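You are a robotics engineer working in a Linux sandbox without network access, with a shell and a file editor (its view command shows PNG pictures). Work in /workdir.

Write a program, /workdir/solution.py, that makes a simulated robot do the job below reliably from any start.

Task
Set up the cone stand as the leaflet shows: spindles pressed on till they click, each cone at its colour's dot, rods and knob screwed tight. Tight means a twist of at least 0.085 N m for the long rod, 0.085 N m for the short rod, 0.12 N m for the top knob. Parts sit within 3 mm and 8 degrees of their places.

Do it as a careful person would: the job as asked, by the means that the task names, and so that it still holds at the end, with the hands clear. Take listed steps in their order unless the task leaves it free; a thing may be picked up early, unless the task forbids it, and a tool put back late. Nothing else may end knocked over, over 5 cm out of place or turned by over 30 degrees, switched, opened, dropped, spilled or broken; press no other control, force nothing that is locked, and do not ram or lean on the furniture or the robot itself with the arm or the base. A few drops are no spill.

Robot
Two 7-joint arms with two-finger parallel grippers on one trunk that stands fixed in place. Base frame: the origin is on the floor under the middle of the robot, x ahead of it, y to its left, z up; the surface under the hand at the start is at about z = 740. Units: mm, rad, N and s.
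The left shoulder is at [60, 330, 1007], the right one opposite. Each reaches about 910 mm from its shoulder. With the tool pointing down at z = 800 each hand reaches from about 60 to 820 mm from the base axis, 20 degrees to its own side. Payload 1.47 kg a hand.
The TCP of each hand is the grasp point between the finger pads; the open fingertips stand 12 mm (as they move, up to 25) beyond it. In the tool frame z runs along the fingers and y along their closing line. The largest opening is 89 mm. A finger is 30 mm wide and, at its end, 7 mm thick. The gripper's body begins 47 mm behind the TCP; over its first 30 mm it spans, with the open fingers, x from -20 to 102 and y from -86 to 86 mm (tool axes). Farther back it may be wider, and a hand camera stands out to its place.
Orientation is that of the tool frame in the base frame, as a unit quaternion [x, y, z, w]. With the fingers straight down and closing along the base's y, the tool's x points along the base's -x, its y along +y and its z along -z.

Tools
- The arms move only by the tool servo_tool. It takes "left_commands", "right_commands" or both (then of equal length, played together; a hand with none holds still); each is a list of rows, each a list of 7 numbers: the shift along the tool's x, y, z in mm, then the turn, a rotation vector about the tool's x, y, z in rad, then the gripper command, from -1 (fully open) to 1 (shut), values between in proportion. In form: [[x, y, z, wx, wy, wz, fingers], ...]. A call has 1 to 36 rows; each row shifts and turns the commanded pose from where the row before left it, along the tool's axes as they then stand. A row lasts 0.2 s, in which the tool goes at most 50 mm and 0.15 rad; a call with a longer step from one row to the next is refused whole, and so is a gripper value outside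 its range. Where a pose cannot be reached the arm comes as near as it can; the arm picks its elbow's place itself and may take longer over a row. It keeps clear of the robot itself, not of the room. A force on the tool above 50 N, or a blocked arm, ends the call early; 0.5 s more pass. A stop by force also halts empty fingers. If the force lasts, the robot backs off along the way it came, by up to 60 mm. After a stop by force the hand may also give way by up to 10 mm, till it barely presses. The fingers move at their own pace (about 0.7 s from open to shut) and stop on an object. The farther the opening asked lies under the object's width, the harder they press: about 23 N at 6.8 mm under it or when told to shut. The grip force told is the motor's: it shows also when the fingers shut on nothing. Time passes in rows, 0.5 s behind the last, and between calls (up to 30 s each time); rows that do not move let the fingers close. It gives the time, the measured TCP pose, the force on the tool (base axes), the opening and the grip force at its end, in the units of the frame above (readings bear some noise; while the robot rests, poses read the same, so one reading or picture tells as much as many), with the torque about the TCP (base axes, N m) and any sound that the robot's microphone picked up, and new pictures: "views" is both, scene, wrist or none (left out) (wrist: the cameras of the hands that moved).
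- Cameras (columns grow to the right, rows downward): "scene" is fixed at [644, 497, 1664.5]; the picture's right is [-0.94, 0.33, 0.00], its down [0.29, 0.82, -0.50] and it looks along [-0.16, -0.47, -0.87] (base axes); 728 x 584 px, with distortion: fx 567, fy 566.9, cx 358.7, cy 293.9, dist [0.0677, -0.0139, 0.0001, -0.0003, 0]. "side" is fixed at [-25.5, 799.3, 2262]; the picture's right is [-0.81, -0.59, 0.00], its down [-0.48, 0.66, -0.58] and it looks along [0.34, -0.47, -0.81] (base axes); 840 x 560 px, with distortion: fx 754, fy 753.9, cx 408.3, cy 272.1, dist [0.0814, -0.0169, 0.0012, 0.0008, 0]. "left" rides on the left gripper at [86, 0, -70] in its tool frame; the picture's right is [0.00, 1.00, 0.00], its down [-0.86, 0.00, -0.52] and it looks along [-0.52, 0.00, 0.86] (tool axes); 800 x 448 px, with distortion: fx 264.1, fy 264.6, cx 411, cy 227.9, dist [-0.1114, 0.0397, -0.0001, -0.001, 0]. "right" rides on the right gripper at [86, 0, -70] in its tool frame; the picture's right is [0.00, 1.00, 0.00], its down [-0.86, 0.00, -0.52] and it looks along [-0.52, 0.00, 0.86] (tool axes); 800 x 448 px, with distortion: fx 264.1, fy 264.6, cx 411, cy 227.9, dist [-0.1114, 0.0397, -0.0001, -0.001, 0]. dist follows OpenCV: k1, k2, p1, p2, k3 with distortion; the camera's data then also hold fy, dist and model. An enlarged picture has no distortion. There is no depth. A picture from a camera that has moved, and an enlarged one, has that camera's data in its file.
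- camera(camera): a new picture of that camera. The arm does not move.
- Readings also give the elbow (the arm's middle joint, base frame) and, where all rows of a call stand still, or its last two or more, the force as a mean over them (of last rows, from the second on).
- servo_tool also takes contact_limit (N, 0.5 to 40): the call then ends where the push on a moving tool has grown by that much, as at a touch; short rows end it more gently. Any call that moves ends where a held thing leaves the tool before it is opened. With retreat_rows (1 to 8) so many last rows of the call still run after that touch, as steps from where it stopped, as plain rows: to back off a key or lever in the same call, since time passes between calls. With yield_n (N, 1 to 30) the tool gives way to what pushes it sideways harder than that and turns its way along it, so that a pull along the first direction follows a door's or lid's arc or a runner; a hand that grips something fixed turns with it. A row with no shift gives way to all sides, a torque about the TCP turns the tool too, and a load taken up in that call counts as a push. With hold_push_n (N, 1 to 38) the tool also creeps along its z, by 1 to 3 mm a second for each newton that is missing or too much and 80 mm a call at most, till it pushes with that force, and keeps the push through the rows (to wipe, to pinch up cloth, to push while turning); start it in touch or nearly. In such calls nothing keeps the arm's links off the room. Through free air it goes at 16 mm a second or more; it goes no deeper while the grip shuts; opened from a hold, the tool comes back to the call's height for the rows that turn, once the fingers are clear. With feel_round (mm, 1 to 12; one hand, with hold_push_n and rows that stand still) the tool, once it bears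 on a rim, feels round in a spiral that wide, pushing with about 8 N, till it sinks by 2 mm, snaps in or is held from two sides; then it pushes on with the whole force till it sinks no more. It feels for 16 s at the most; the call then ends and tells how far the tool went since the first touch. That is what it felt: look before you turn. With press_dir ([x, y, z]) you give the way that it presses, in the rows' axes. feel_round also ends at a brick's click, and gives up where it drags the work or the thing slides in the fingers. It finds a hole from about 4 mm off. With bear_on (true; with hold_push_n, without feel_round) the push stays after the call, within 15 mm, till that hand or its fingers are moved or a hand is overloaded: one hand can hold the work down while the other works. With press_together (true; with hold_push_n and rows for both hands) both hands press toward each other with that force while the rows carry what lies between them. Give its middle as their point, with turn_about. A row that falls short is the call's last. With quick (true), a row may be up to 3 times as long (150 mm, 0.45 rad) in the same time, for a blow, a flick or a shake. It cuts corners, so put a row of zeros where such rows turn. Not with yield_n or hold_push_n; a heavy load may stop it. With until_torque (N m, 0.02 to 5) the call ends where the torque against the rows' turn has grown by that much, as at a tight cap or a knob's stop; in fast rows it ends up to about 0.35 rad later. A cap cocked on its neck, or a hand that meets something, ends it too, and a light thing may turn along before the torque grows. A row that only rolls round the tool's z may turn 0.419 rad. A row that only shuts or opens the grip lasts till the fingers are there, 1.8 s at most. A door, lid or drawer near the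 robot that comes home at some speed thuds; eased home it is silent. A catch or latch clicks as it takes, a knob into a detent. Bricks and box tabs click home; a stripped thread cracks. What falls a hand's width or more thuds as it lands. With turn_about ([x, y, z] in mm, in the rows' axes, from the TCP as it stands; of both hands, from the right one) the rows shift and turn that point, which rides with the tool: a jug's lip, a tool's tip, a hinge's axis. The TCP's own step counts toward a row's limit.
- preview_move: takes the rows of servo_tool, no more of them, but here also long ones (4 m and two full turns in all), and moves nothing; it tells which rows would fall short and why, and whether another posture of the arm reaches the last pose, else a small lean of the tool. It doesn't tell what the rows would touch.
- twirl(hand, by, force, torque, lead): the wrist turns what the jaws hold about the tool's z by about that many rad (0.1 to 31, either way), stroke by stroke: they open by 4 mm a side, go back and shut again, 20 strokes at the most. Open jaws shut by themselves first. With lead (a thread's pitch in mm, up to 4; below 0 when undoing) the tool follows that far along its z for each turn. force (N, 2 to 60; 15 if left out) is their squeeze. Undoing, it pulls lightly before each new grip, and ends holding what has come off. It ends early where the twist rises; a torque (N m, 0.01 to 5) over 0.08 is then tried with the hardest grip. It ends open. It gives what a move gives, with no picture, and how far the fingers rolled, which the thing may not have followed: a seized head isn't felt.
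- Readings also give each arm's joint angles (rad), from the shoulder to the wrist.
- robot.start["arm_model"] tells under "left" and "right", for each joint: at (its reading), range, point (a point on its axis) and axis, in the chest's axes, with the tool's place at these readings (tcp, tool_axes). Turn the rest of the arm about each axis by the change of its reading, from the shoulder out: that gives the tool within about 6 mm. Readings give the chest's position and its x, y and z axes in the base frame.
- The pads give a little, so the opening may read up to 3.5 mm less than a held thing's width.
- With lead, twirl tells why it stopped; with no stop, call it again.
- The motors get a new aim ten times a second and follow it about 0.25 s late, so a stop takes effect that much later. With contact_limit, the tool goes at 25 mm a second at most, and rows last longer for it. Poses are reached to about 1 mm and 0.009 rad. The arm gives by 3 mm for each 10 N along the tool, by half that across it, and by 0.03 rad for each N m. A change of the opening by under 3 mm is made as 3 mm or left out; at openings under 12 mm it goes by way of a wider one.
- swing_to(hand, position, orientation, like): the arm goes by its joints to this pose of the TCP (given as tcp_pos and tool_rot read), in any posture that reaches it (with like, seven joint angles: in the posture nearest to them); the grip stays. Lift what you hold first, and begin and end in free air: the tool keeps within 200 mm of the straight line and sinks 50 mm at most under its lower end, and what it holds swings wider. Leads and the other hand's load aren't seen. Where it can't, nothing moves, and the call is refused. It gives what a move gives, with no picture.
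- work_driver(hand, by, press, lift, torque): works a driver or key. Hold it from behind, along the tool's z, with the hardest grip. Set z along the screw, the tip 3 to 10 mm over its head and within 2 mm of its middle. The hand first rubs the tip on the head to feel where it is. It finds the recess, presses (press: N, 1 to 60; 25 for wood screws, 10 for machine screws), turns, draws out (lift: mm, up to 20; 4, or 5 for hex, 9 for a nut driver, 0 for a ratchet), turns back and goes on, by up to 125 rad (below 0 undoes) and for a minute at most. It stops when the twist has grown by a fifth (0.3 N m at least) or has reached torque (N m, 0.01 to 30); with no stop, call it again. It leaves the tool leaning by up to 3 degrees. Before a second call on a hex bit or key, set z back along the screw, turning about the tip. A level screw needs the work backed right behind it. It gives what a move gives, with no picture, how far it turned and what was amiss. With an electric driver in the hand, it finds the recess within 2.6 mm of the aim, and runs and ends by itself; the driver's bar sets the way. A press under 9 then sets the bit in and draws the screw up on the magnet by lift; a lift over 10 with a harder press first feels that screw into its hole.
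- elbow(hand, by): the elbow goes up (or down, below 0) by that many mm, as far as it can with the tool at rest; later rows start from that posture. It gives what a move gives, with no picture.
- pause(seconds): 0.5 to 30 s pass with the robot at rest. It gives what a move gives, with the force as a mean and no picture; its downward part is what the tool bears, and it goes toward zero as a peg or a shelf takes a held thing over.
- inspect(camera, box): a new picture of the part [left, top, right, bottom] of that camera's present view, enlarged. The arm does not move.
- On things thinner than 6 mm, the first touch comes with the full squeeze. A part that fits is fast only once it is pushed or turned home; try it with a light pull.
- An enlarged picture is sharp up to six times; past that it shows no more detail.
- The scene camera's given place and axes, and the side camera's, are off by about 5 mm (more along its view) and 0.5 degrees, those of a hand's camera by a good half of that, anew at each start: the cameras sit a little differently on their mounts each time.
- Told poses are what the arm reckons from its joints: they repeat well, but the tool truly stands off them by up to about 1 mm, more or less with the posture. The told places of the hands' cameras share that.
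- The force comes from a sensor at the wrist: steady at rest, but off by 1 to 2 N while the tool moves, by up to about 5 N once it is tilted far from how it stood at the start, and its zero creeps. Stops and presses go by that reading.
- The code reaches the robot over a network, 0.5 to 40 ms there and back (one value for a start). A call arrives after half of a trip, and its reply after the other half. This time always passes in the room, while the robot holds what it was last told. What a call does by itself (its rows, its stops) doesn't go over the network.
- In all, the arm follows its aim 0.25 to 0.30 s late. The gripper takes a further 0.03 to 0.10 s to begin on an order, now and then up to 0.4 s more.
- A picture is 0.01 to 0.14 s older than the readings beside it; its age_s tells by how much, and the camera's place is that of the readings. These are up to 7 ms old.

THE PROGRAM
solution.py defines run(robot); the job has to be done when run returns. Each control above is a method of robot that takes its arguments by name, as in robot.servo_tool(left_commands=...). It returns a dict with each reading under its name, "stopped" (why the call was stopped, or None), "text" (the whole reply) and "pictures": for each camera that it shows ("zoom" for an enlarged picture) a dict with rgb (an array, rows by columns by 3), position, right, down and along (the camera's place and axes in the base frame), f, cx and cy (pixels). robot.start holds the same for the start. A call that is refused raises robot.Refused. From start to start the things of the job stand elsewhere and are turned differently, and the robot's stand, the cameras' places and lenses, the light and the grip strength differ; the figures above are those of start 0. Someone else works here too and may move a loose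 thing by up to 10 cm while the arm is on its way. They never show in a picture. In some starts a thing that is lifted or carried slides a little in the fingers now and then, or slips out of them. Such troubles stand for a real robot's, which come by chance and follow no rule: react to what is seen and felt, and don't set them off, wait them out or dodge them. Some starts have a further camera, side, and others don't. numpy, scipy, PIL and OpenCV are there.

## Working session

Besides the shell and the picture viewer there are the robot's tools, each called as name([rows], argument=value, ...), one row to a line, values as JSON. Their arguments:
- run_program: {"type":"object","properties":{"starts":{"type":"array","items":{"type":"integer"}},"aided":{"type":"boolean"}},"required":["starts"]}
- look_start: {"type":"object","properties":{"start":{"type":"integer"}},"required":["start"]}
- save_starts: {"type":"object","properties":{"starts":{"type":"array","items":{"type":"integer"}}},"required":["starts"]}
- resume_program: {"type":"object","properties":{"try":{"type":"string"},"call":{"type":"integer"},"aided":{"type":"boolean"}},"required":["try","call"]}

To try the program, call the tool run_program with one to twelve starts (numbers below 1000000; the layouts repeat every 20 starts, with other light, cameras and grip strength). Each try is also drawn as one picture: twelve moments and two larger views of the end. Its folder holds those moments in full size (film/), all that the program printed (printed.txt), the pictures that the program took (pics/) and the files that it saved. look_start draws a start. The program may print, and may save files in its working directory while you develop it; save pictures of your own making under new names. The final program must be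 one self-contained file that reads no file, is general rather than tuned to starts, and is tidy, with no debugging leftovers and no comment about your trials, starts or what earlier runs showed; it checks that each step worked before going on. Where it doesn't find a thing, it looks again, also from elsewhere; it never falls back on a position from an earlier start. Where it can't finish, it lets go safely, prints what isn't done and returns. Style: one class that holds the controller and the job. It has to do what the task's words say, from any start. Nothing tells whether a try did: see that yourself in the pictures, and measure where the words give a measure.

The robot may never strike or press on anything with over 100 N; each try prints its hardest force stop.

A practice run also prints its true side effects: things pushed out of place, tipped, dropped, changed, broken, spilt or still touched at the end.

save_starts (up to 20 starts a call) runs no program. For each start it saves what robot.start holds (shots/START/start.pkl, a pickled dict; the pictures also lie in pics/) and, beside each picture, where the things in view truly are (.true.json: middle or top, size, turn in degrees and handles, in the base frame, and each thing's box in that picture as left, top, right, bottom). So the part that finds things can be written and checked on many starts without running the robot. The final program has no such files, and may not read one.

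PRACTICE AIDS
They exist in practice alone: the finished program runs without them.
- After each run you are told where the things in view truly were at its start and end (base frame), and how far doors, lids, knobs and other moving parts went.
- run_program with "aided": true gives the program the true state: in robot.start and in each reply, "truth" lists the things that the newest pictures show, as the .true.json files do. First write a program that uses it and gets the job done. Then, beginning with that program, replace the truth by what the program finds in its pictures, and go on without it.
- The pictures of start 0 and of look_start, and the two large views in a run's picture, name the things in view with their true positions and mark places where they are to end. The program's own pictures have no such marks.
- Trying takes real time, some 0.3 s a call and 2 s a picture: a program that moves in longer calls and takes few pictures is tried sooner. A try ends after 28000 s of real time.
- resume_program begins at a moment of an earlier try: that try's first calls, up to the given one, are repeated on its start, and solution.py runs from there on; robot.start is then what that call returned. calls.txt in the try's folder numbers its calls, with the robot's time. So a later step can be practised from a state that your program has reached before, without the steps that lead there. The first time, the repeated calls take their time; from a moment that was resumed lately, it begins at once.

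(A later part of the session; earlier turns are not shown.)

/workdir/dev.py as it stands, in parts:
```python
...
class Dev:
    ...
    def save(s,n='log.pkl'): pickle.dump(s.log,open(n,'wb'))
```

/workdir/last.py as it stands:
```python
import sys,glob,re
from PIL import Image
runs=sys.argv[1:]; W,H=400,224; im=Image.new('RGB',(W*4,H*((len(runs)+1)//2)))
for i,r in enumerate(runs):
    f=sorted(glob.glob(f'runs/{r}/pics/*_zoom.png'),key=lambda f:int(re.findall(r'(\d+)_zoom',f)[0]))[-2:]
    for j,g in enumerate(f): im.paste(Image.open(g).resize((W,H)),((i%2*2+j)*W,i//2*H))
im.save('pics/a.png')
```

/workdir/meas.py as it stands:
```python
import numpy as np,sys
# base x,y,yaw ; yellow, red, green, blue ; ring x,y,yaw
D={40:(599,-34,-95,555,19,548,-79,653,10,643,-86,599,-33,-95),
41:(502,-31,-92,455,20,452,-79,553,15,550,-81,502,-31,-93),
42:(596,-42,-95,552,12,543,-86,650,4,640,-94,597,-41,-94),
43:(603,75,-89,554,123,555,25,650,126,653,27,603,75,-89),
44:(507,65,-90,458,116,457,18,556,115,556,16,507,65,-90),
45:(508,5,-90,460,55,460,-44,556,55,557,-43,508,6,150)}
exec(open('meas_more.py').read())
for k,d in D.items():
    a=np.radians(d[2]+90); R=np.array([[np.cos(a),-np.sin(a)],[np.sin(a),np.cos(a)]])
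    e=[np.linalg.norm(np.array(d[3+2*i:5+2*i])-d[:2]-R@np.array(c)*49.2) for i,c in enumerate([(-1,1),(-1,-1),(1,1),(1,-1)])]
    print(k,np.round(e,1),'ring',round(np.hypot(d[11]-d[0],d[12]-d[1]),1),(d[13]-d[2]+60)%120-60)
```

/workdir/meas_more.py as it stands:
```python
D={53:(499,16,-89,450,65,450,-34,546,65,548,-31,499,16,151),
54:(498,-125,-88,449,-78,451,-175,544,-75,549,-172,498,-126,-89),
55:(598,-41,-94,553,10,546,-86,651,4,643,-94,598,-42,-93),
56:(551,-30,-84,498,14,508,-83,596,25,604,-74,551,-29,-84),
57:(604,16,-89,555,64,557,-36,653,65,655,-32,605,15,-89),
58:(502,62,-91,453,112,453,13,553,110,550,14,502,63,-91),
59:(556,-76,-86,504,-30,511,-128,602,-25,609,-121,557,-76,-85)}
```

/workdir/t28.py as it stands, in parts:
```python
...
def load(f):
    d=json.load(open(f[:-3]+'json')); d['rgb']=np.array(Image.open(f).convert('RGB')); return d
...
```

```bash
cd /workdir && cat >> meas_more.py <<'EOF'
D={77:(605,15,-90,557,63,557,-33,654,64,654,-33,605,15,-91),
60:(599,-34,-95,555,18,545,-79,652,10,643,-88,600,-34,-95),
61:(504,-31,-93,457,19,453,-78,555,14,551,-83,504,-31,-93),
62:(595,-42,-96,551,11,543,-86,649,2,639,-95,596,-42,-95),
63:(603,75,-88,554,124,556,25,651,126,652,27,602,75,-89),
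64:(506,65,-90,458,114,459,16,556,114,554,17,507,65,-89),
65:(508,5,-90,460,53,460,-44,556,54,558,-43,508,5,150)}
EOF
python3 meas.py; R="048_start77 048_start60 048_start61 048_start62 048_start63 048_start64 048_start65"; OMP_NUM_THREADS=1 python3 fine.py $R 2>&1 | cut -c1-60; python3 last.py $R
```

```text
77 [1.7 1.7 0.3 1.2] ring 0.0 -1
60 [1.5 0.8 0.8 1. ] ring 1.0 0
61 [1.8 0.8 1.7 0.5] ring 0.0 0
62 [1.1 2.1 0.2 1.1] ring 1.0 1
63 [2.4 1.  0.6 2. ] ring 1.0 -1
64 [1.2 2.2 0.8 1.7] ring 1.0 1
65 [1.7 1.2 1.2 1.4] ring 0.0 0
048_start77 G Y R B [0.8 1.1 1.5 1. ] [[0.6, -0.5], [1.1, 0.
048_start60 G Y R B [0.6 0.6 0.8 1.9] [[0.3, -0.6], [0.5, -0
048_start61 G Y R B [0.9 1.  0.3 1.1] [[-0.0, -0.9], [-0.2, 
048_start62 G Y R B [1.1 0.7 1.6 0.2] [[0.6, -0.9], [-0.2, -
048_start63 G Y R B [0.8 1.2 0.2 1.4] [[0.7, 0.2], [1.0, 0.7
048_start64 G Y R B [1.  0.8 1.2 1.6] [[0.9, -0.4], [0.4, 0.
048_start65 G Y R B [1.9 1.  0.1 0.1] [[-1.6, -0.9], [0.6, -
```

View /workdir/pics/a.png

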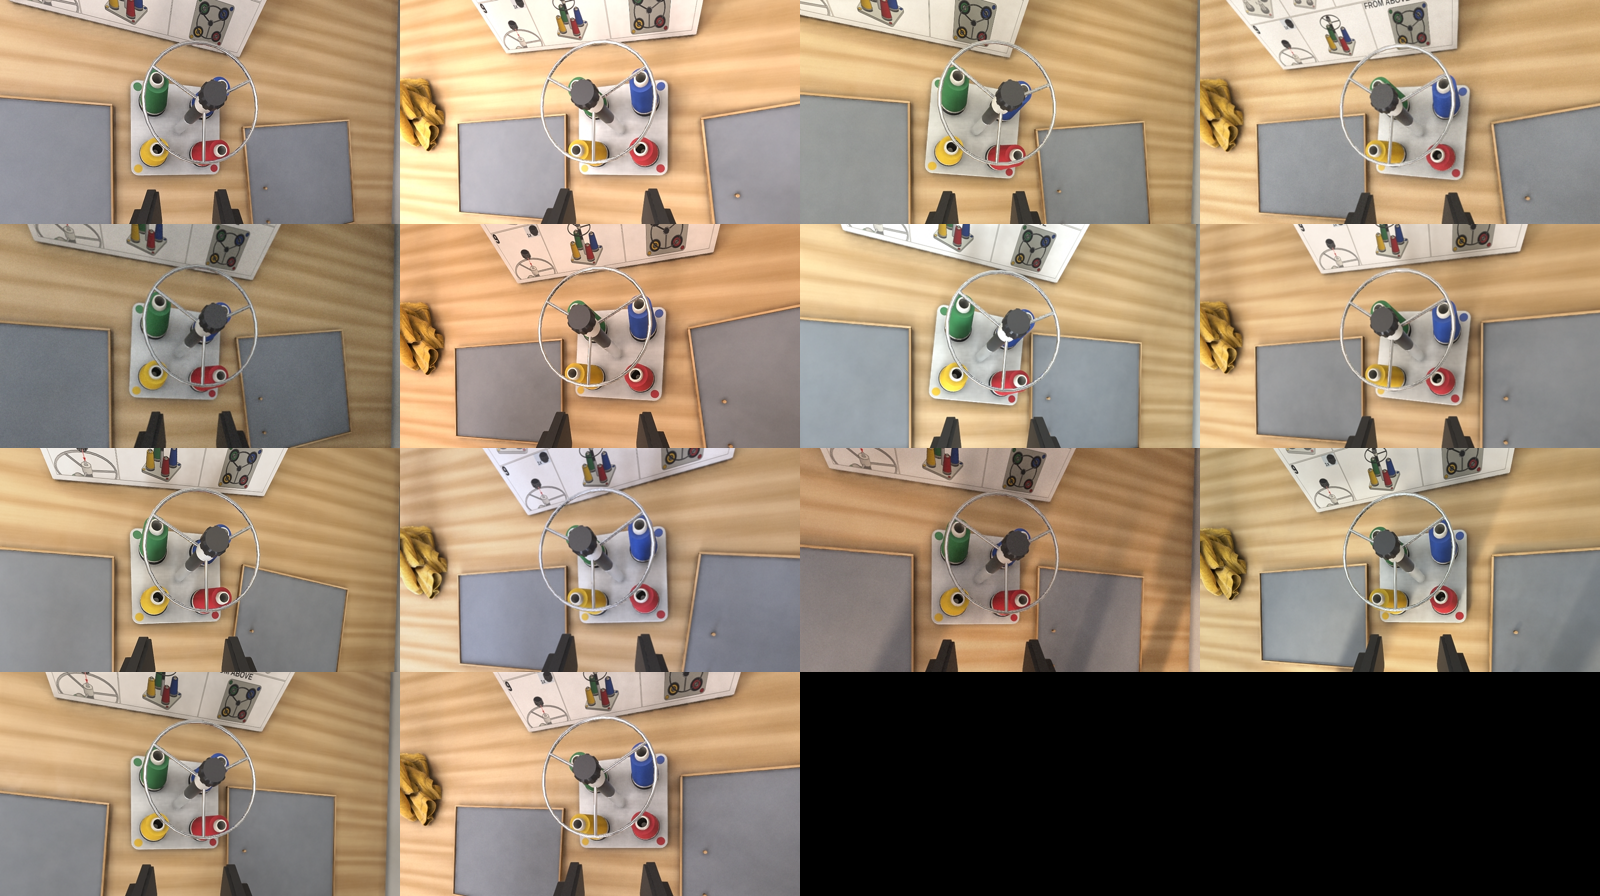

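run_program(starts=[66,67,68,69,70,71,72])

```text
start 66: the program ran to its end; ended at 2035 s after 1520 calls; force stops 0; side effects: none; picture: runs/049_start66/film.png
truly, at the start (base frame, mm): cone stand base middle [606.0, -35.0, 752.0], turned -87.0 degrees; cone pad middle [455.0, 362.0, 750.0], turned -90.0 degrees; cone holder middle [535.0, 362.0, 763.0], turned -90.0 degrees; yellow thread cone middle [700.0, -362.0, 787.0], turned -101.0 degrees; cone pad middle [455.0, 284.0, 750.0], turned -90.0 degrees; cone holder middle [534.0, 261.0, 763.0], turned 42.0 degrees; red thread cone middle [601.0, -199.0, 793.0], turned -89.0 degrees; cone pad middle [455.0, 206.0, 750.0], turned -90.0 degrees; cone holder middle [535.0, 206.0, 763.0], turned -90.0 degrees; green thread cone middle [606.0, -432.0, 793.0], turned -89.0 degrees; cone pad middle [455.0, 128.0, 750.0], turned -90.0 degrees; cone holder middle [535.0, 128.0, 763.0], turned -90.0 degrees; blue thread cone middle [697.0, -273.0, 787.0], turned -51.0 degrees; thread guide ring middle [447.0, -397.0, 755.0], turned -39.0 degrees; cone spindle middle [574.0, 370.0, 752.0], turned 30.0 degrees; cone spindle middle [590.0, 309.0, 752.0], turned -84.0 degrees
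truly, at the end (base frame, mm): cone stand base middle [603.0, -37.0, 752.0], turned -85.0 degrees; cone pad middle [558.0, -89.0, 758.0], turned 142.0 degrees; cone holder middle [648.0, 15.0, 783.0], turned -121.0 degrees; yellow thread cone middle [551.0, 7.0, 810.0], turned -85.0 degrees; cone pad middle [648.0, 15.0, 758.0], turned -104.0 degrees; cone holder middle [550.0, 7.0, 783.0], turned 22.0 degrees; red thread cone middle [558.0, -90.0, 810.0], turned -89.0 degrees; cone pad middle [657.0, -82.0, 758.0], turned -68.0 degrees; cone holder middle [558.0, -90.0, 783.0], turned -70.0 degrees; green thread cone middle [648.0, 15.0, 810.0], turned -47.0 degrees; cone pad middle [550.0, 7.0, 758.0], turned 158.0 degrees; cone holder middle [656.0, -81.0, 783.0], turned -110.0 degrees; blue thread cone middle [657.0, -81.0, 810.0], turned 19.0 degrees; thread guide ring middle [603.0, -37.0, 920.0], turned 35.0 degrees; cone spindle middle [550.0, 8.0, 783.0], turned 122.0 degrees; cone spindle middle [656.0, -82.0, 783.0], turned 99.0 degrees
Trouble: the pad slipped out of the fingers.
Trouble: the cone slid in the fingers.
Trouble: the cone slipped out of the fingers.
The cone stand is set up.

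start 67: the program ran to its end; ended at 1799 s after 1319 calls; force stops 0; side effects: none; picture: runs/049_start67/film.png
truly, at the start (base frame, mm): cone stand base middle [607.0, -135.0, 752.0], turned -90.0 degrees; cone pad middle [450.0, 272.0, 750.0], turned -93.0 degrees; cone holder middle [530.0, 268.0, 763.0], turned -93.0 degrees; yellow thread cone middle [730.0, -431.0, 787.0], turned -12.0 degrees; cone pad middle [447.0, 194.0, 750.0], turned -93.0 degrees; cone holder middle [691.0, 224.0, 757.0], turned -24.0 degrees; red thread cone middle [706.0, -300.0, 787.0], turned 178.0 degrees; cone pad middle [443.0, 116.0, 750.0], turned -93.0 degrees; cone holder middle [697.0, 157.0, 757.0], turned -166.0 degrees; green thread cone middle [612.0, -530.0, 793.0], turned -90.0 degrees; cone pad middle [439.0, 38.0, 750.0], turned -93.0 degrees; cone holder middle [519.0, 34.0, 763.0], turned -93.0 degrees; blue thread cone middle [621.0, -350.0, 793.0], turned -10.0 degrees; thread guide ring middle [467.0, -482.0, 755.0], turned -90.0 degrees; cone spindle middle [600.0, 265.0, 775.0], turned -93.0 degrees; cone spindle middle [577.0, 209.0, 752.0], turned 111.0 degrees
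truly, at the end (base frame, mm): cone stand base middle [605.0, -136.0, 752.0], turned -91.0 degrees; cone pad middle [557.0, -86.0, 758.0], turned -111.0 degrees; cone holder middle [557.0, -86.0, 783.0], turned -122.0 degrees; yellow thread cone middle [557.0, -86.0, 810.0], turned -12.0 degrees; cone pad middle [655.0, -88.0, 758.0], turned -73.0 degrees; cone holder middle [656.0, -88.0, 783.0], turned -55.0 degrees; red thread cone middle [555.0, -184.0, 810.0], turned -173.0 degrees; cone pad middle [654.0, -187.0, 758.0], turned -85.0 degrees; cone holder middle [555.0, -184.0, 783.0], turned 164.0 degrees; green thread cone middle [657.0, -88.0, 810.0], turned -175.0 degrees; cone pad middle [556.0, -184.0, 758.0], turned 168.0 degrees; cone holder middle [653.0, -186.0, 783.0], turned -125.0 degrees; blue thread cone middle [653.0, -186.0, 810.0], turned 143.0 degrees; thread guide ring middle [606.0, -137.0, 920.0], turned -92.0 degrees; cone spindle middle [555.0, -184.0, 783.0], turned -94.0 degrees; cone spindle middle [655.0, -88.0, 783.0], turned 111.0 degrees
Trouble: the fingers missed the pad.
Trouble: the cone slipped out of the fingers.
The cone stand is set up.

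start 68: the program ran to its end; ended at 1731 s after 1283 calls; force stops 0; side effects: none; picture: runs/049_start68/film.png
truly, at the start (base frame, mm): cone stand base middle [596.0, -135.0, 752.0], turned -89.0 degrees; cone pad middle [444.0, 278.0, 750.0], turned -96.0 degrees; cone holder middle [551.0, 259.0, 763.0], turned 102.0 degrees; yellow thread cone middle [618.0, -463.0, 793.0], turned -83.0 degrees; cone pad middle [436.0, 200.0, 750.0], turned -96.0 degrees; cone holder middle [694.0, 240.0, 757.0], turned -78.0 degrees; red thread cone middle [600.0, -308.0, 793.0], turned -83.0 degrees; cone pad middle [427.0, 123.0, 750.0], turned -96.0 degrees; cone holder middle [587.0, 180.0, 763.0], turned -171.0 degrees; green thread cone middle [627.0, -541.0, 793.0], turned -83.0 degrees; cone pad middle [419.0, 45.0, 750.0], turned -96.0 degrees; cone holder middle [516.0, 19.0, 763.0], turned 45.0 degrees; blue thread cone middle [609.0, -386.0, 793.0], turned -83.0 degrees; thread guide ring middle [478.0, -511.0, 755.0], turned -83.0 degrees; cone spindle middle [613.0, 260.0, 752.0], turned -161.0 degrees; cone spindle middle [514.0, 189.0, 752.0], turned 165.0 degrees
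truly, at the end (base frame, mm): cone stand base middle [596.0, -135.0, 752.0], turned -89.0 degrees; cone pad middle [546.0, -86.0, 758.0], turned -25.0 degrees; cone holder middle [547.0, -87.0, 783.0], turned 71.0 degrees; yellow thread cone middle [548.0, -87.0, 810.0], turned -83.0 degrees; cone pad middle [645.0, -86.0, 758.0], turned -76.0 degrees; cone holder middle [548.0, -185.0, 783.0], turned -118.0 degrees; red thread cone middle [548.0, -186.0, 810.0], turned -73.0 degrees; cone pad middle [646.0, -184.0, 758.0], turned -87.0 degrees; cone holder middle [644.0, -86.0, 783.0], turned 169.0 degrees; green thread cone middle [644.0, -85.0, 810.0], turned -164.0 degrees; cone pad middle [547.0, -184.0, 758.0], turned -156.0 degrees; cone holder middle [645.0, -184.0, 783.0], turned 16.0 degrees; blue thread cone middle [645.0, -183.0, 810.0], turned 25.0 degrees; thread guide ring middle [596.0, -135.0, 920.0], turned -90.0 degrees; cone spindle middle [547.0, -184.0, 783.0], turned 99.0 degrees; cone spindle middle [645.0, -183.0, 783.0], turned 87.0 degrees
Trouble: the spindle slipped out of the fingers.
The cone stand is set up.

start 69: the program ran to its end; ended at 1572 s after 1142 calls; force stops 0; side effects: none; picture: runs/049_start69/film.png
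truly, at the start (base frame, mm): cone stand base middle [507.0, 15.0, 752.0], turned -90.0 degrees; cone pad middle [355.0, 412.0, 750.0], turned -90.0 degrees; cone holder middle [435.0, 412.0, 763.0], turned -90.0 degrees; yellow thread cone middle [493.0, -311.0, 793.0], turned -85.0 degrees; cone pad middle [355.0, 334.0, 750.0], turned -90.0 degrees; cone holder middle [435.0, 334.0, 763.0], turned -90.0 degrees; red thread cone middle [598.0, -136.0, 787.0], turned -106.0 degrees; cone pad middle [355.0, 256.0, 750.0], turned -90.0 degrees; cone holder middle [602.0, 270.0, 757.0], turned -106.0 degrees; green thread cone middle [500.0, -388.0, 793.0], turned -85.0 degrees; cone pad middle [355.0, 178.0, 750.0], turned -90.0 degrees; cone holder middle [449.0, 218.0, 763.0], turned -141.0 degrees; blue thread cone middle [485.0, -233.0, 793.0], turned -85.0 degrees; thread guide ring middle [351.0, -355.0, 755.0], turned -85.0 degrees; cone spindle middle [495.0, 419.0, 752.0], turned 104.0 degrees; cone spindle middle [485.0, 372.0, 752.0], turned 157.0 degrees
truly, at the end (base frame, mm): cone stand base middle [505.0, 13.0, 752.0], turned -90.0 degrees; cone pad middle [456.0, 62.0, 758.0], turned 150.0 degrees; cone holder middle [457.0, -36.0, 783.0], turned -141.0 degrees; yellow thread cone middle [457.0, 61.0, 810.0], turned -95.0 degrees; cone pad middle [554.0, 62.0, 758.0], turned -120.0 degrees; cone holder middle [457.0, 62.0, 783.0], turned -123.0 degrees; red thread cone middle [456.0, -36.0, 810.0], turned -117.0 degrees; cone pad middle [555.0, -36.0, 758.0], turned -129.0 degrees; cone holder middle [554.0, 62.0, 783.0], turned -146.0 degrees; green thread cone middle [554.0, 62.0, 810.0], turned -175.0 degrees; cone pad middle [457.0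, -36.0, 758.0], turned -144.0 degrees; cone holder middle [554.0, -36.0, 783.0], turned -160.0 degrees; blue thread cone middle [555.0, -35.0, 810.0], turned 5.0 degrees; thread guide ring middle [505.0, 13.0, 920.0], turned -90.0 degrees; cone spindle middle [456.0, 62.0, 783.0], turned 141.0 degrees; cone spindle middle [456.0, -36.0, 783.0], turned 144.0 degrees
The cone stand is set up.

start 70: the program ran to its end; ended at 1739 s after 1278 calls; force stops 0; side effects: none; picture: runs/049_start70/film.png
truly, at the start (base frame, mm): cone stand base middle [560.0, 11.0, 752.0], turned -97.0 degrees; cone pad middle [405.0, 412.0, 750.0], turned -90.0 degrees; cone holder middle [553.0, 424.0, 763.0], turned -45.0 degrees; yellow thread cone middle [736.0, -309.0, 787.0], turned 84.0 degrees; cone pad middle [405.0, 334.0, 750.0], turned -90.0 degrees; cone holder middle [572.0, 366.0, 763.0], turned -103.0 degrees; red thread cone middle [529.0, -177.0, 793.0], turned -93.0 degrees; cone pad middle [405.0, 256.0, 750.0], turned -90.0 degrees; cone holder middle [647.0, 357.0, 757.0], turned -61.0 degrees; green thread cone middle [516.0, -411.0, 793.0], turned -93.0 degrees; cone pad middle [405.0, 178.0, 750.0], turned -90.0 degrees; cone holder middle [485.0, 178.0, 763.0], turned -90.0 degrees; blue thread cone middle [627.0, -202.0, 787.0], turned -114.0 degrees; thread guide ring middle [374.0, -356.0, 755.0], turned -93.0 degrees; cone spindle middle [691.0, 421.0, 746.0], turned 123.0 degrees; cone spindle middle [670.0, 279.0, 746.0], turned 13.0 degrees
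truly, at the end (base frame, mm): cone stand base middle [559.0, 11.0, 752.0], turned -97.0 degrees; cone pad middle [516.0, 65.0, 758.0], turned -120.0 degrees; cone holder middle [517.0, 65.0, 783.0], turned -84.0 degrees; yellow thread cone middle [517.0, 64.0, 810.0], turned 63.0 degrees; cone pad middle [613.0, 53.0, 758.0], turned -120.0 degrees; cone holder middle [504.0, -32.0, 783.0], turned -114.0 degrees; red thread cone middle [505.0, -31.0, 810.0], turned -113.0 degrees; cone pad middle [601.0, -44.0, 758.0], turned -120.0 degrees; cone holder middle [614.0, 52.0, 783.0], turned -95.0 degrees; green thread cone middle [613.0, 52.0, 810.0], turned 77.0 degrees; cone pad middle [505.0, -32.0, 758.0], turned -150.0 degrees; cone holder middle [602.0, -44.0, 783.0], turned -111.0 degrees; blue thread cone middle [602.0, -44.0, 810.0], turned -54.0 degrees; thread guide ring middle [558.0, 10.0, 920.0], turned -97.0 degrees; cone spindle middle [614.0, 53.0, 783.0], turned 107.0 degrees; cone spindle middle [504.0, -32.0, 783.0], turned 106.0 degrees
Trouble: the pad isn't where it was.
The cone stand is set up.

start 71: the program ran to its end; ended at 3050 s after 2402 calls; force stops 0; side effects: cone knob on the floor; picture: runs/049_start71/film.png
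truly, at the start (base frame, mm): cone stand base middle [507.0, -35.0, 752.0], turned -90.0 degrees; cone pad middle [355.0, 362.0, 750.0], turned -90.0 degrees; cone holder middle [440.0, 350.0, 763.0], turned -5.0 degrees; yellow thread cone middle [477.0, -359.0, 793.0], turned -94.0 degrees; cone pad middle [355.0, 284.0, 750.0], turned -90.0 degrees; cone holder middle [589.0, 303.0, 757.0], turned -172.0 degrees; red thread cone middle [599.0, -192.0, 787.0], turned 64.0 degrees; cone pad middle [355.0, 206.0, 750.0], turned -90.0 degrees; cone holder middle [465.0, 214.0, 763.0], turned 175.0 degrees; green thread cone middle [471.0, -437.0, 793.0], turned -94.0 degrees; cone pad middle [355.0, 128.0, 750.0], turned -90.0 degrees; cone holder middle [435.0, 128.0, 763.0], turned -90.0 degrees; blue thread cone middle [483.0, -281.0, 793.0], turned -94.0 degrees; thread guide ring middle [330.0, -379.0, 755.0], turned -94.0 degrees; cone spindle middle [505.0, 362.0, 775.0], turned -90.0 degrees; cone spindle middle [497.0, 255.0, 752.0], turned -36.0 degrees
truly, at the end (base frame, mm): cone stand base middle [507.0, -35.0, 752.0], turned -90.0 degrees; cone pad middle [459.0, 14.0, 758.0], turned 140.0 degrees; cone holder middle [458.0, 14.0, 783.0], turned -46.0 degrees; yellow thread cone middle [458.0, 14.0, 810.0], turned -105.0 degrees; cone pad middle [556.0, 14.0, 758.0], turned -119.0 degrees; cone holder middle [556.0, 14.0, 783.0], turned 156.0 degrees; red thread cone middle [459.0, -84.0, 810.0], turned 64.0 degrees; cone pad middle [557.0, -83.0, 758.0], turned -59.0 degrees; cone holder middle [459.0, -84.0, 783.0], turned 158.0 degrees; green thread cone middle [556.0, 13.0, 810.0], turned 175.0 degrees; cone pad middle [458.0, -84.0,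 758.0], turned -150.0 degrees; cone holder middle [556.0, -84.0, 783.0], turned -100.0 degrees; blue thread cone middle [556.0, -83.0, 810.0], turned -5.0 degrees; thread guide ring middle [507.0, -35.0, 920.0], turned -90.0 degrees; cone spindle middle [556.0, -84.0, 783.0], turned -129.0 degrees; cone spindle middle [458.0, -84.0, 783.0], turned 110.0 degrees
Trouble: the spindle slipped out of the fingers.
Trouble: the fingers met something beside the spindle.
Trouble: the fingers met something beside the spindle.
Trouble: the fingers met something beside the spindle.
Trouble: the knob slipped out of the fingers.
Trouble: no knob is in sight.
Trouble: no knob is in sight.
Trouble: no knob is in sight.
Trouble: no knob is in sight.
Trouble: no knob is in sight.
Trouble: no knob is in sight.
Not done: knob.

start 72: the program ran to its end; ended at 2261 s after 1677 calls; force stops 0; side effects: none; picture: runs/049_start72/film.png
truly, at the start (base frame, mm): cone stand base middle [659.0, -87.0, 752.0], turned -93.0 degrees; cone pad middle [494.0, 309.0, 750.0], turned -88.0 degrees; cone holder middle [574.0, 312.0, 763.0], turned -88.0 degrees; yellow thread cone middle [797.0, -404.0, 787.0], turned 168.0 degrees; cone pad middle [497.0, 231.0, 750.0], turned -88.0 degrees; cone holder middle [743.0, 264.0, 757.0], turned 70.0 degrees; red thread cone middle [629.0, -251.0, 793.0], turned 36.0 degrees; cone pad middle [499.0, 153.0, 750.0], turned -88.0 degrees; cone holder middle [568.0, 264.0, 763.0], turned 95.0 degrees; green thread cone middle [656.0, -497.0, 793.0], turned -92.0 degrees; cone pad middle [501.0, 75.0, 750.0], turned -88.0 degrees; cone holder middle [604.0, 88.0, 763.0], turned 46.0 degrees; blue thread cone middle [728.0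, -313.0, 787.0], turned 133.0 degrees; thread guide ring middle [513.0, -445.0, 755.0], turned -92.0 degrees; cone spindle middle [644.0, 314.0, 775.0], turned -88.0 degrees; cone spindle middle [741.0, 178.0, 746.0], turned -19.0 degrees
truly, at the end (base frame, mm): cone stand base middle [659.0, -86.0, 752.0], turned -93.0 degrees; cone pad middle [612.0, -35.0, 758.0], turned -19.0 degrees; cone holder middle [612.0, -35.0, 783.0], turned -99.0 degrees; yellow thread cone middle [612.0, -35.0, 810.0], turned -178.0 degrees; cone pad middle [710.0, -39.0, 758.0], turned -68.0 degrees; cone holder middle [710.0, -40.0, 783.0], turned 13.0 degrees; red thread cone middle [608.0, -133.0, 810.0], turned 36.0 degrees; cone pad middle [705.0, -138.0, 758.0], turned -68.0 degrees; cone holder middle [607.0, -133.0, 783.0], turned -5.0 degrees; green thread cone middle [711.0, -40.0, 810.0], turned -172.0 degrees; cone pad middle [607.0, -133.0, 758.0], turned -158.0 degrees; cone holder middle [705.0, -138.0, 783.0], turned 35.0 degrees; blue thread cone middle [706.0, -138.0, 810.0], turned -127.0 degrees; thread guide ring middle [659.0, -86.0, 920.0], turned -93.0 degrees; cone spindle middle [710.0, -40.0, 783.0], turned -119.0 degrees; cone spindle middle [705.0, -138.0, 783.0], turned 99.0 degrees
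Trouble: the spindle slipped out of the fingers.
Trouble: the holder isn't where it was.
Trouble: the short rod slid in the fingers.
Trouble: the cone for the yellow corner won't go on.
The cone stand is set up.
```

```bash
cd /workdir && ls runs/049_start71 && cat seq.py && head -3 runs/049_start71/calls.txt | cut -c1-300; wc -l runs/049_start71/calls.txt; grep -n -i -E "thud|left the" runs/049_start71/calls.txt | cut -c1-200 | head
```

```text
calls.txt
film
film.png
pics
printed.txt
solution.py
import sys
run,a,b=sys.argv[1],int(sys.argv[2]),int(sys.argv[3]); t0=0; out=[]
for l in open(f'runs/{run}/calls.txt'):
    n,t,_,tool=l.split()[:4]; n=int(n); t=float(t)
    if a<=n<=b: out.append({'inspect':f'\n[{n}]','swing_to':'w','pause':'.'}.get(tool,' %.1f'%(t-t0)))
    t0=t
print(''.join(out))
1 2.2 s swing_to
2 4.4 s swing_to
3 5.4 s pause
2402 runs/049_start71/calls.txt
```

View /workdir/runs/049_start71/film.png

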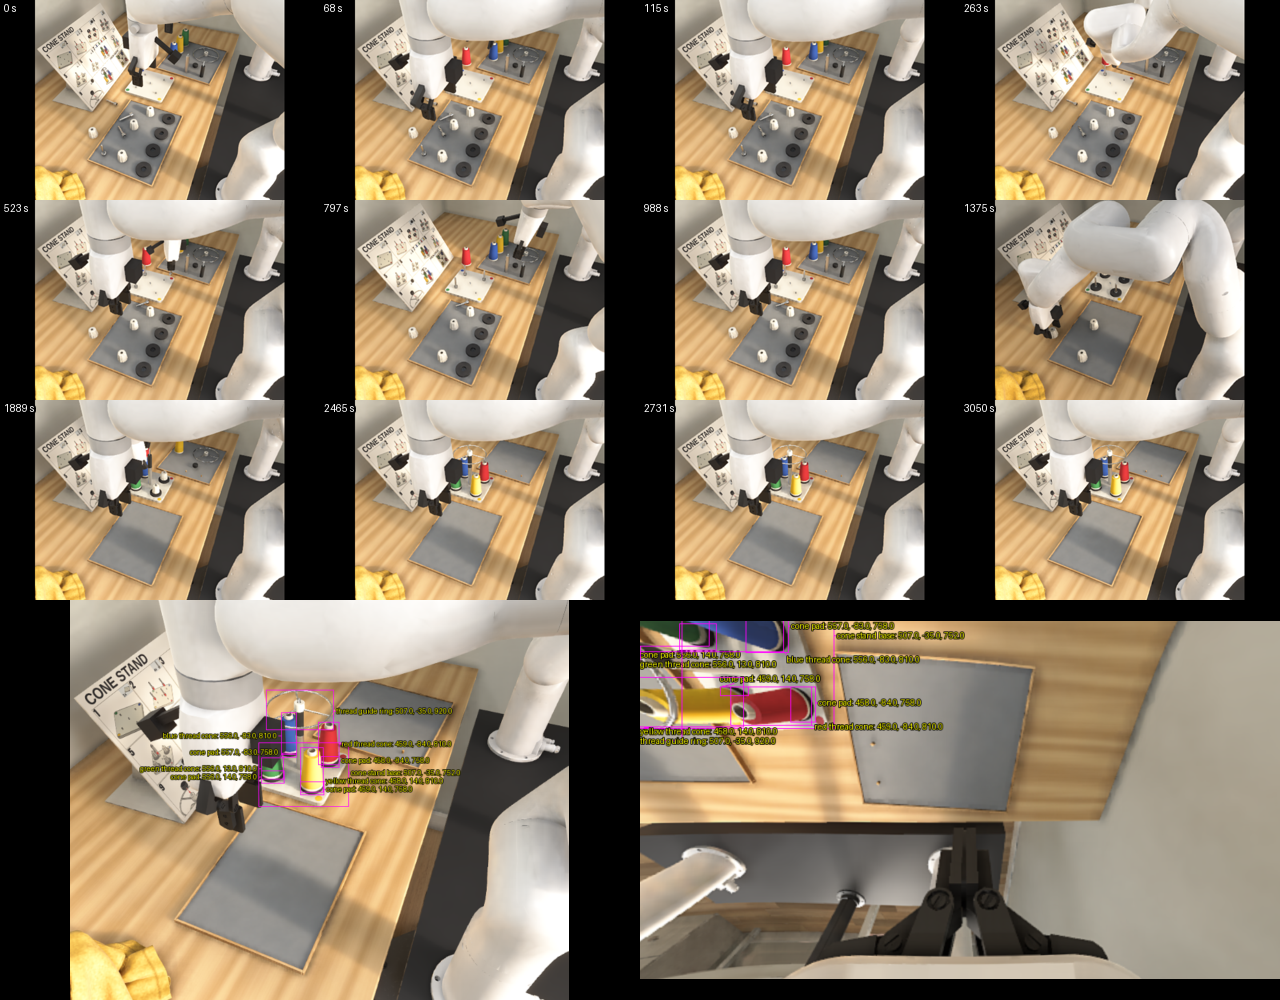

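```bash
cd /workdir && ls runs/049_start71/pics | head -5; python3 - <<'EOF'
import glob,re,json,numpy as np
F=sorted(glob.glob('runs/049_start71/pics/*_zoom.json'),key=lambda f:int(re.findall(r'(\d+)_zoom',f)[0]))
calls=[l.split() for l in open('runs/049_start71/calls.txt')]
ins=[c for c in calls if c[3]=='inspect']
print(len(F),len(ins))
for f,c in zip(F,ins):
    if 1950<float(c[1])<2250:
        d=json.load(open(f)); print(f[-14:],c[0],c[1],np.round(d['position']),np.round(d['along'],2))
EOF
```

```text
000_left.json
000_left.png
000_right.json
000_right.png
000_scene.json
412 412
1541_zoom.json 1473 1953.3 [516. -75. 989.] [-0.51 -0.09 -0.86]
1542_zoom.json 1474 1953.4 [516. -75. 989.] [-0.51 -0.09 -0.86]
1554_zoom.json 1486 1967.8 [544. -68. 982.] [-0.5  -0.09 -0.86]
1559_zoom.json 1491 1975.0 [ 564. -359.  973.] [-0.52  0.01 -0.86]
1572_zoom.json 1503 1994.3 [515.   4. 988.] [-0.51  0.09 -0.86]
1573_zoom.json 1504 1994.4 [515.   4. 988.] [-0.51  0.09 -0.86]
1585_zoom.json 1516 2008.2 [544.  -1. 982.] [-0.51  0.09 -0.85]
1592_zoom.json 1523 2016.3 [ 416. -392.  897.] [-0.51  0.09 -0.86]
1605_zoom.json 1536 2034.4 [ 565.  -42. 1062.] [-0.51  0.05 -0.86]
1606_zoom.json 1537 2034.4 [ 565.  -42. 1062.] [-0.51  0.05 -0.86]
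1613_zoom.json 1544 2043.1 [ 593.  -44. 1057.] [-0.51  0.05 -0.86]
1619_zoom.json 1550 2051.2 [ 440. -238.  896.] [-0.51 -0.09 -0.86]
1632_zoom.json 1563 2069.2 [ 488.  -75. 1129.] [-0.21  0.11 -0.97]
1635_zoom.json 1566 2071.9 [ 459.  -80. 1138.] [-0.03  0.22 -0.98]
1638_zoom.json 1569 2074.3 [ 458.   10. 1139.] [-0.03 -0.22 -0.98]
1648_zoom.json 1579 2085.1 [ 579.   95. 1076.] [ 0.03  0.   -1.  ]
1654_zoom.json 1585 2090.4 [ 578.  305. 1075.] [ 0.03  0.   -1.  ]
1657_zoom.json 1588 2092.8 [ 548.  325. 1076.] [-0.26  0.   -0.97]
1664_zoom.json 1594 2097.9 [ 548.  116. 1076.] [-0.26 -0.   -0.97]
1669_zoom.json 1599 2101.8 [ 439.   94. 1076.] [-0.32  0.   -0.95]
1673_zoom.json 1603 2105.4 [ 460.  303. 1075.] [-0.38  0.01 -0.92]
1676_zoom.json 1606 2107.8 [ 460.  323. 1076.] [-0.67  0.01 -0.74]
1680_zoom.json 1610 2111.4 [ 377.   85. 1076.] [-0.5   0.09 -0.86]
1684_zoom.json 1614 2114.8 [ 449.   15. 1075.] [-0.09 -0.15 -0.99]
1688_zoom.json 1618 2118.2 [ 568.   15. 1076.] [-0.43 -0.14 -0.89]
1693_zoom.json 1623 2123.9 [ 378.  -15. 1075.] [-0.37 -0.09 -0.92]
1700_zoom.json 1630 2131.1 [ 608.  205. 1075.] [ 0.26  0.03 -0.97]
1704_zoom.json 1634 2134.9 [ 578.  335. 1075.] [ 0.22  0.27 -0.94]
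1712_zoom.json 1642 2143.8 [ 578. -165. 1075.] [ 0.03 -0.   -1.  ]
1718_zoom.json 1648 2149.2 [ 578. -375. 1075.] [ 0.03  0.   -1.  ]
1721_zoom.json 1651 2151.6 [ 548. -395. 1075.] [-0.26  0.   -0.96]
1727_zoom.json 1657 2156.6 [ 549. -185. 1074.] [-0.26  0.   -0.97]
1732_zoom.json 1662 2160.4 [ 438. -165. 1075.] [-0.32  0.   -0.95]
1736_zoom.json 1666 2163.9 [ 457. -377. 1075.] [-0.37  0.01 -0.93]
1739_zoom.json 1669 2166.3 [ 450. -420. 1075.] [-0.66  0.07 -0.75]
1743_zoom.json 1673 2170.1 [ 414. -145. 1075.] [-0.59 -0.11 -0.8 ]
1747_zoom.json 1677 2173.6 [ 448.  -85. 1075.] [-0.09  0.15 -0.98]
1751_zoom.json 1681 2176.9 [ 568.  -85. 1075.] [-0.43  0.14 -0.89]
1756_zoom.json 1686 2181.0 [ 379.  -54. 1075.] [-0.38  0.09 -0.92]
1763_zoom.json 1693 2188.2 [ 607. -275. 1075.] [ 0.26 -0.03 -0.97]
1767_zoom.json 1697 2192.3 [ 578. -404. 1074.] [ 0.22 -0.28 -0.94]
1774_zoom.json 1703 2229.1 [ 488.  -75. 1130.] [-0.2   0.11 -0.97]
1777_zoom.json 1706 2232.5 [ 458.  -80. 1139.] [-0.03  0.22 -0.97]
1780_zoom.json 1709 2234.9 [ 458.   10. 1139.] [-0.02 -0.22 -0.97]
1790_zoom.json 1719 2245.8 [ 578.   95. 1075.] [ 0.03 -0.   -1.  ]
```

```bash
cd /workdir && sed -n 1548,1564p runs/049_start71/calls.txt; python3 - <<'EOF'
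from PIL import Image
fs=['1613','1619','1632','1736']
im=Image.new('RGB',(1200,672))
for i,f in enumerate(fs): im.paste(Image.open(f'runs/049_start71/pics/{f}_zoom.png').resize((600,336)),(i%2*600,i//2*336))
im.save('pics/a.png')
EOF
sed -n 1,190p src/b_arm.py | grep -n "def routes" -A48
```

```text
1548 2050.2 s swing_to
1549 2051.2 s pause
1550 2051.2 s inspect
1551 2052.1 s servo_tool
1552 2052.8 s servo_tool
1553 2053.6 s servo_tool
1554 2057.0 s servo_tool
1555 2057.9 s servo_tool
1556 2060.1 s servo_tool
1557 2062.0 s swing_to
1558 2064.0 s swing_to
1559 2064.9 s swing_to
1560 2066.6 s swing_to
1561 2068.2 s swing_to
1562 2069.2 s pause
1563 2069.2 s inspect
1564 2070.9 s swing_to
162:def routes(hand, start, goal, lowest, detours):
163-    """Ways from stop to stop that cross at some height or above it, the shortest first."""
164-    found = [[start, goal]] if apart(goal[0], start[0]) < 60 or min(start[0][2], goal[0][2]) >= lowest else []
165-    halfway = (unit(start[1] + goal[1]), (start[2] + goal[2]) / 2)
166-    for height in max(lowest, min(start[0][2], goal[0][2])) + np.array([0, 20, 45, 70, 100, 135, 175, 220, 280]):
167-        for detour in [[]] + [[raised(hand, (np.r_[spot[:2], 0], *halfway), height)] for spot in detours]:
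168-            found.append([start, raised(hand, start, height), *detour, raised(hand, goal, height), goal])
169-    return sorted(found, key=lambda route: sum(norm(b[0] - a[0]) for a, b in zip(route, route[1:])))
170-
171-
172-def vantage(hand, target, eye, yaw):
173-    """The tool's pose that puts its camera at an eye point, or as near as it can, looking at a target."""
174-    outward = (eye - shoulder(hand)) * [1, 1, 0]
175-    eye = eye + unit(outward) * max(0, 400 - norm(outward))
176-    for _ in range(40):
177-        axes = swing(tool_down(yaw) @ SIGHT, unit(target - eye)) @ tool_down(yaw)
178-        position = eye - axes @ CAMERA_PLACE
179-        if spare_reach(hand, position, axes) > 20:
180-            break
181-        eye = eye - 15 * unit(outward)
182-    return position, axes
183-
184-
185-# ---------------------------------------------------------------- grasps
186-
187-# tips: how far above its foot the fingertips hold a part from its top end; width: the part's width there;
188-# room: the opening that clears it; cover: how much of its foot end the fingers may hide to pass it to the other hand.
189-GRIPS = {
190-    "spindle": Record(tips=32, width=8, room=24, cover=19),
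```

View /workdir/pics/a.png

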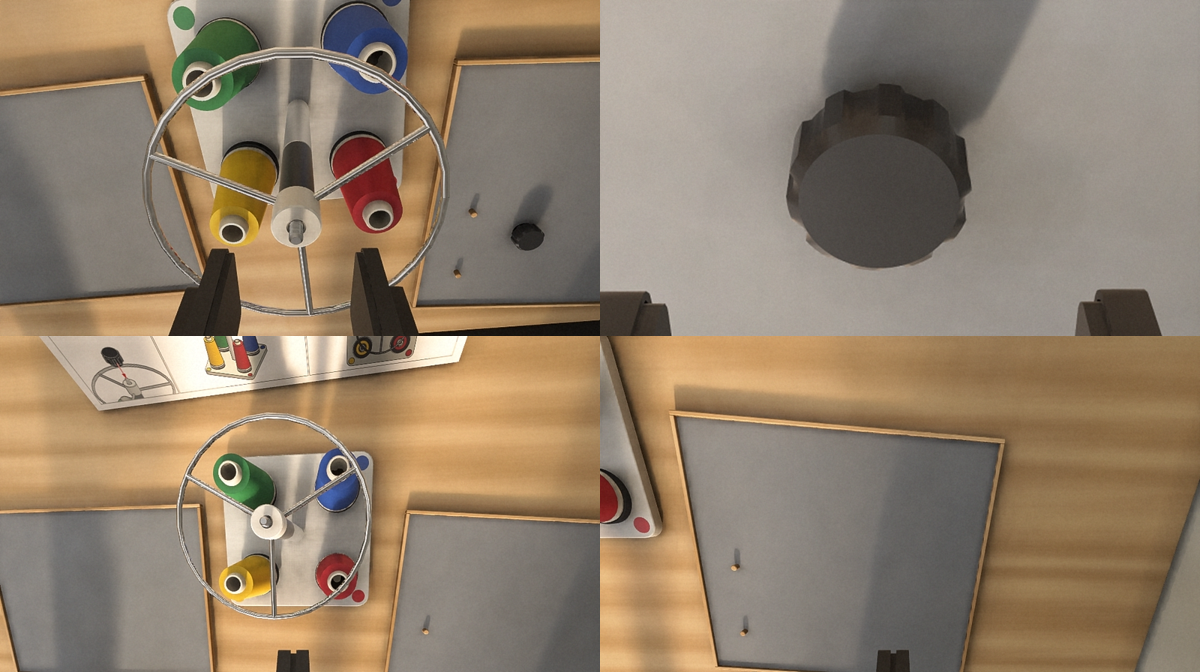

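```bash
cd /workdir && cat slips.py; for r in runs/*/; do grep -l "Trouble" $r/printed.txt 2>/dev/null; done | wc -l; cat runs/03[6-9]*/printed.txt runs/04[689]*/printed.txt | grep Trouble | sort | uniq -c | sort -rn; ls runs | grep -E "^03[6-9]|^04[689]" | wc -l
```

```text
import sys,glob,re
for f in sorted(glob.glob('runs/02[2-9]*/log.txt')+glob.glob('runs/0[3-9]*/log.txt')):
    L=open(f).read().split('\n'); steps=sum(l.startswith('=====') and 'real' in l for l in L)
    for i,l in enumerate(L):
        if 'MISHAP' in l and ('slipped' in l or 'slid' in l) and not any('FORCED' in x for x in L[i-4:i]):
            P=[]
            for x in L[i-1::-1]:
                m=re.match(r'\d+ (\w+) ([lr]) \[([^\]]*)\].* t (\d+)',x)
                if m: P.append((m[1][:2]+m[2],[round(float(v)) for v in m[3].split(',')],m[4]))
                if 'cont=5' in x or len(P)>14: break
            print(f[5:-8],l.split('the ')[1][:14],len(P),P[-1][1:],'->',P[1][1:],P[0][1:])
64
      8 Trouble: the spindle slipped out of the fingers.
      7 Trouble: the spindle is out of reach.
      7 Trouble: the cone slipped out of the fingers.
      6 Trouble: no knob is in sight.
      5 Trouble: the pad isn't where it was.
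      5 Trouble: the holder isn't where it was.
      5 Trouble: the cone slid in the fingers.
      3 Trouble: the fingers missed the pad.
      3 Trouble: the fingers met something beside the spindle.
      2 Trouble: the pad slipped out of the fingers.
      2 Trouble: the knob slipped out of the fingers.
      1 Trouble: the spindle isn't where it was.
      1 Trouble: the short rod slid in the fingers.
      1 Trouble: the ring slipped out of the fingers.
      1 Trouble: the holder slipped out of the fingers.
      1 Trouble: the fingers missed the holder.
      1 Trouble: the fingers met something beside the cone.
      1 Trouble: the cone for the yellow corner won't go on.
42
```

```bash
cd /workdir && python3 - <<'EOF'
import glob,re,json,numpy as np
for run,a,b in (('049_start71',250,1100),):
    F=sorted(glob.glob(f'runs/{run}/pics/*_zoom.json'),key=lambda f:int(re.findall(r'(\d+)_zoom',f)[0]))
    ins=[c for c in (l.split() for l in open(f'runs/{run}/calls.txt')) if c[3]=='inspect']
    for f,c in zip(F,ins):
        d=json.load(open(f))
        if a<float(c[1])<b and d['position'][2]<1030: print(f[-13:-10],c[0],c[1],np.round(d['position']),np.round(d['along'],2))
EOF
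```

```text
254 222 270.4 [607. -16. 912.] [-0.45  0.26 -0.85]
255 223 270.5 [607. -16. 912.] [-0.45  0.26 -0.85]
284 250 299.4 [638. 128. 908.] [-0.29  0.04 -0.96]
286 252 300.6 [622.  70. 932.] [-0.29  0.05 -0.96]
310 274 329.0 [ 408. -129. 1004.] [-0.04  0.2  -0.98]
313 277 331.4 [ 408.  -39. 1003.] [-0.04 -0.2  -0.98]
432 390 478.8 [558. 236. 896.] [-0.49  0.2  -0.85]
434 392 480.1 [525. 190. 929.] [-0.49  0.21 -0.85]
471 427 523.7 [508. -55. 911.] [-0.45 -0.26 -0.85]
472 428 523.7 [508. -55. 911.] [-0.45 -0.26 -0.85]
493 449 547.7 [539. 143. 898.] [-0.37 -0.36 -0.86]
495 451 548.9 [580. 100. 923.] [-0.37 -0.36 -0.86]
521 476 581.6 [ 409.  -31. 1003.] [-0.04  0.2  -0.98]
525 479 584.9 [ 408.   58. 1003.] [-0.04 -0.2  -0.98]
636 586 721.6 [535. 148. 898.] [-0.35 -0.38 -0.86]
638 588 722.8 [579. 107. 923.] [-0.35 -0.38 -0.86]
664 613 757.6 [ 409.  -31. 1003.] [-0.05  0.21 -0.98]
667 616 760.2 [ 408.   59. 1004.] [-0.04 -0.2  -0.98]
777 723 899.7 [535. 148. 898.] [-0.35 -0.38 -0.86]
779 725 900.9 [579. 108. 923.] [-0.35 -0.38 -0.86]
802 748 932.2 [ 408.  -31. 1003.] [-0.04  0.2  -0.98]
805 751 934.7 [ 409.   59. 1003.] [-0.04 -0.2  -0.98]
915 858 1067.6 [538. 145. 898.] [-0.37 -0.36 -0.86]
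917 860 1068.8 [580. 102. 924.] [-0.37 -0.36 -0.86]
```

```bash
cd /workdir && python3 - <<'EOF'
from PIL import Image
fs=['493','495','636','777','915','917']
im=Image.new('RGB',(1500,560))
for i,f in enumerate(fs): im.paste(Image.open(f'runs/049_start71/pics/{f}_zoom.png').resize((500,280)),(i%3*500,i//3*280))
im.save('pics/a.png')
EOF
python3 seq.py 049_start71 449 476; python3 seq.py 049_start71 586 613;python3 seq.py 049_start71 723 748; python3 seq.py 049_start71 858 900; python3 slips.py | cut -c1-150 | tail -40
```

```text
[449] 1.2
[451] 1.2 2.6w. 0.8 0.9 0.8 3.8 1.1 1.1 1.8www.
[467]www.www.
[476]

[586] 1.2
[588] 1.4 3.8w. 0.8 0.8 0.7 3.8 1.2 1.2 1.0www.
[604]www.www.
[613]

[723] 1.2
[725] 1.2 4.1w. 0.8 3.8 1.1 1.2 1.0www.
[739]www.www.
[748]

[858] 1.2
[860] 1.2 3.0w. 0.7 3.4 1.0 2.2ww. 2.7 1.0 1.4wwww. 1.3wwww.
[886] 1.2
[888] 1.2 1.0w. 0.8 0.7 0.8 3.4 1.2 2.1ww
022_start10 spindle slippe 4 ([677, 398, 768], '254') -> ([677, 399, 798], '257') ([677, 399, 797], '258')
022_start14 cone slipped o 3 ([660, -362, 824], '1019') -> ([659, -362, 824], '1020') ([660, -362, 870], '1021')
025_start10 cone slipped o 6 ([736, -308, 825], '1342') -> ([638, -223, 1026], '1348') ([558, -139, 1026], '1350')
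025_start12 spindle slippe 5 ([639, 308, 801], '260') -> ([640, 308, 851], '263') ([652, 200, 852], '265')
025_start14 cone slipped o 4 ([659, -362, 824], '1025') -> ([659, -362, 884], '1029') ([662, -362, 1025], '1031')
025_start19 spindle slippe 9 ([429, -34, 963], '201') -> ([508, -87, 944], '211') ([556, -116, 930], '212')
026_start0 cone slipped o 5 ([702, -190, 824], '1176') -> ([700, -189, 899], '1180') ([611, -138, 908], '1182')
026_start12 holder slipped 4 ([566, 260, 787], '853') -> ([565, 260, 818], '855') ([560, 147, 818], '857')
026_start19 ring slipped o 3 ([463, -424, 777], '1387') -> ([463, -424, 777], '1388') ([462, -424, 808], '1389')
026_start19 knob slid in  15 ([384, -271, 874], '1577') -> ([553, -80, 973], '1600') ([529, -92, 983], '1601')
026_start19 knob slipped o 15 ([556, -77, 980], '1583') -> ([465, 113, 984], '1605') ([462, 128, 992], '1606')
026_start5 spindle slippe 4 ([600, 288, 766], '249') -> ([599, 288, 796], '251') ([600, 288, 796], '252')
026_start5 spindle slippe 4 ([420, 241, 774], '494') -> ([420, 241, 805], '497') ([423, 171, 846], '498')
026_start5 knob slid in  6 ([362, -238, 772], '1513') -> ([424, -109, 945], '1519') ([487, 22, 986], '1520')
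027_start2 long rod slid  7 ([510, -200, 841], '1045') -> ([571, -56, 941], '1054') ([572, -56, 881], '1055')
027_start2 long rod slid  4 ([457, -2, 834], '1277') -> ([456, -2, 864], '1281') ([571, -55, 880], '1283')
027_start2 long rod slid  6 ([434, -63, 834], '1474') -> ([571, -56, 910], '1480') ([571, -56, 881], '1481')
027_start2 long rod slid  6 ([475, 158, 841], '1673') -> ([482, -3, 875], '1680') ([571, -56, 881], '1682')
028_start1 spindle slippe 6 ([475, 305, 772], '243') -> ([445, 114, 892], '250') ([434, 46, 923], '252')
028_start1 holder slipped 5 ([651, 180, 782], '1257') -> ([651, 180, 813], '1261') ([584, 132, 836], '1263')
028_start1 cone slid in  8 ([429, -61, 978], '2360') -> ([400, 370, 1060], '2368') ([422, -82, 919], '2371')
028_start13 cone slid in  8 ([610, -201, 824], '1176') -> ([582, -131, 886], '1184') ([554, -59, 919], '1185')
028_start17 spindle slippe 4 ([674, 441, 770], '586') -> ([674, 441, 801], '589') ([632, 358, 828], '591')
028_start4 ring slipped o 6 ([356, -308, 777], '2296') -> ([356, -308, 981], '2302') ([389, -231, 985], '2303')
034_start26 spindle slippe 5 ([613, 260, 777], '336') -> ([552, 180, 852], '341') ([500, 110, 890], '342')
034_start26 cone slid in  10 ([604, -431, 830], '1382') -> ([641, 44, 930], '1397') ([641, 45, 918], '1398')
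034_start35 spindle slippe 4 ([601, 152, 778], '343') -> ([601, 152, 807], '346') ([515, 86, 875], '348')
034_start35 cone slipped o 7 ([623, -436, 829], '1643') -> ([504, -173, 960], '1651') ([445, -41, 960], '1653')
034_start36 spindle slippe 4 ([650, 180, 766], '342') -> ([649, 181, 797], '345') ([650, 181, 796], '346')
034_start36 spindle slippe 5 ([646, 175, 766], '527') -> ([646, 175, 800], '531') ([592, 136, 834], '533')
034_start36 cone slipped o 4 ([545, -439, 830], '1590') -> ([545, -439, 859], '1594') ([545, -439, 960], '1597')
034_start36 ring slid in  8 ([398, -403, 778], '1863') -> ([481, -151, 989], '1872') ([522, -25, 991], '1874')
039_start58 cone slipped o 4 ([483, -177, 830], '1210') -> ([483, -176, 859], '1214') ([515, -107, 885], '1216')
045_start26 spindle slippe 6 ([603, 106, 777], '174') -> ([545, 79, 865], '179') ([492, 51, 898], '180')
045_start26 spindle slippe 3 ([493, -124, 772], '602') -> ([493, -124, 772], '603') ([493, -124, 787], '604')
045_start36 spindle slippe 3 ([652, 293, 766], '263') -> ([652, 293, 766], '264') ([652, 293, 796], '266')
047_start17 spindle slippe 5 ([402, -13, 765], '465') -> ([416, -16, 866], '470') ([415, -20, 873], '472')
```

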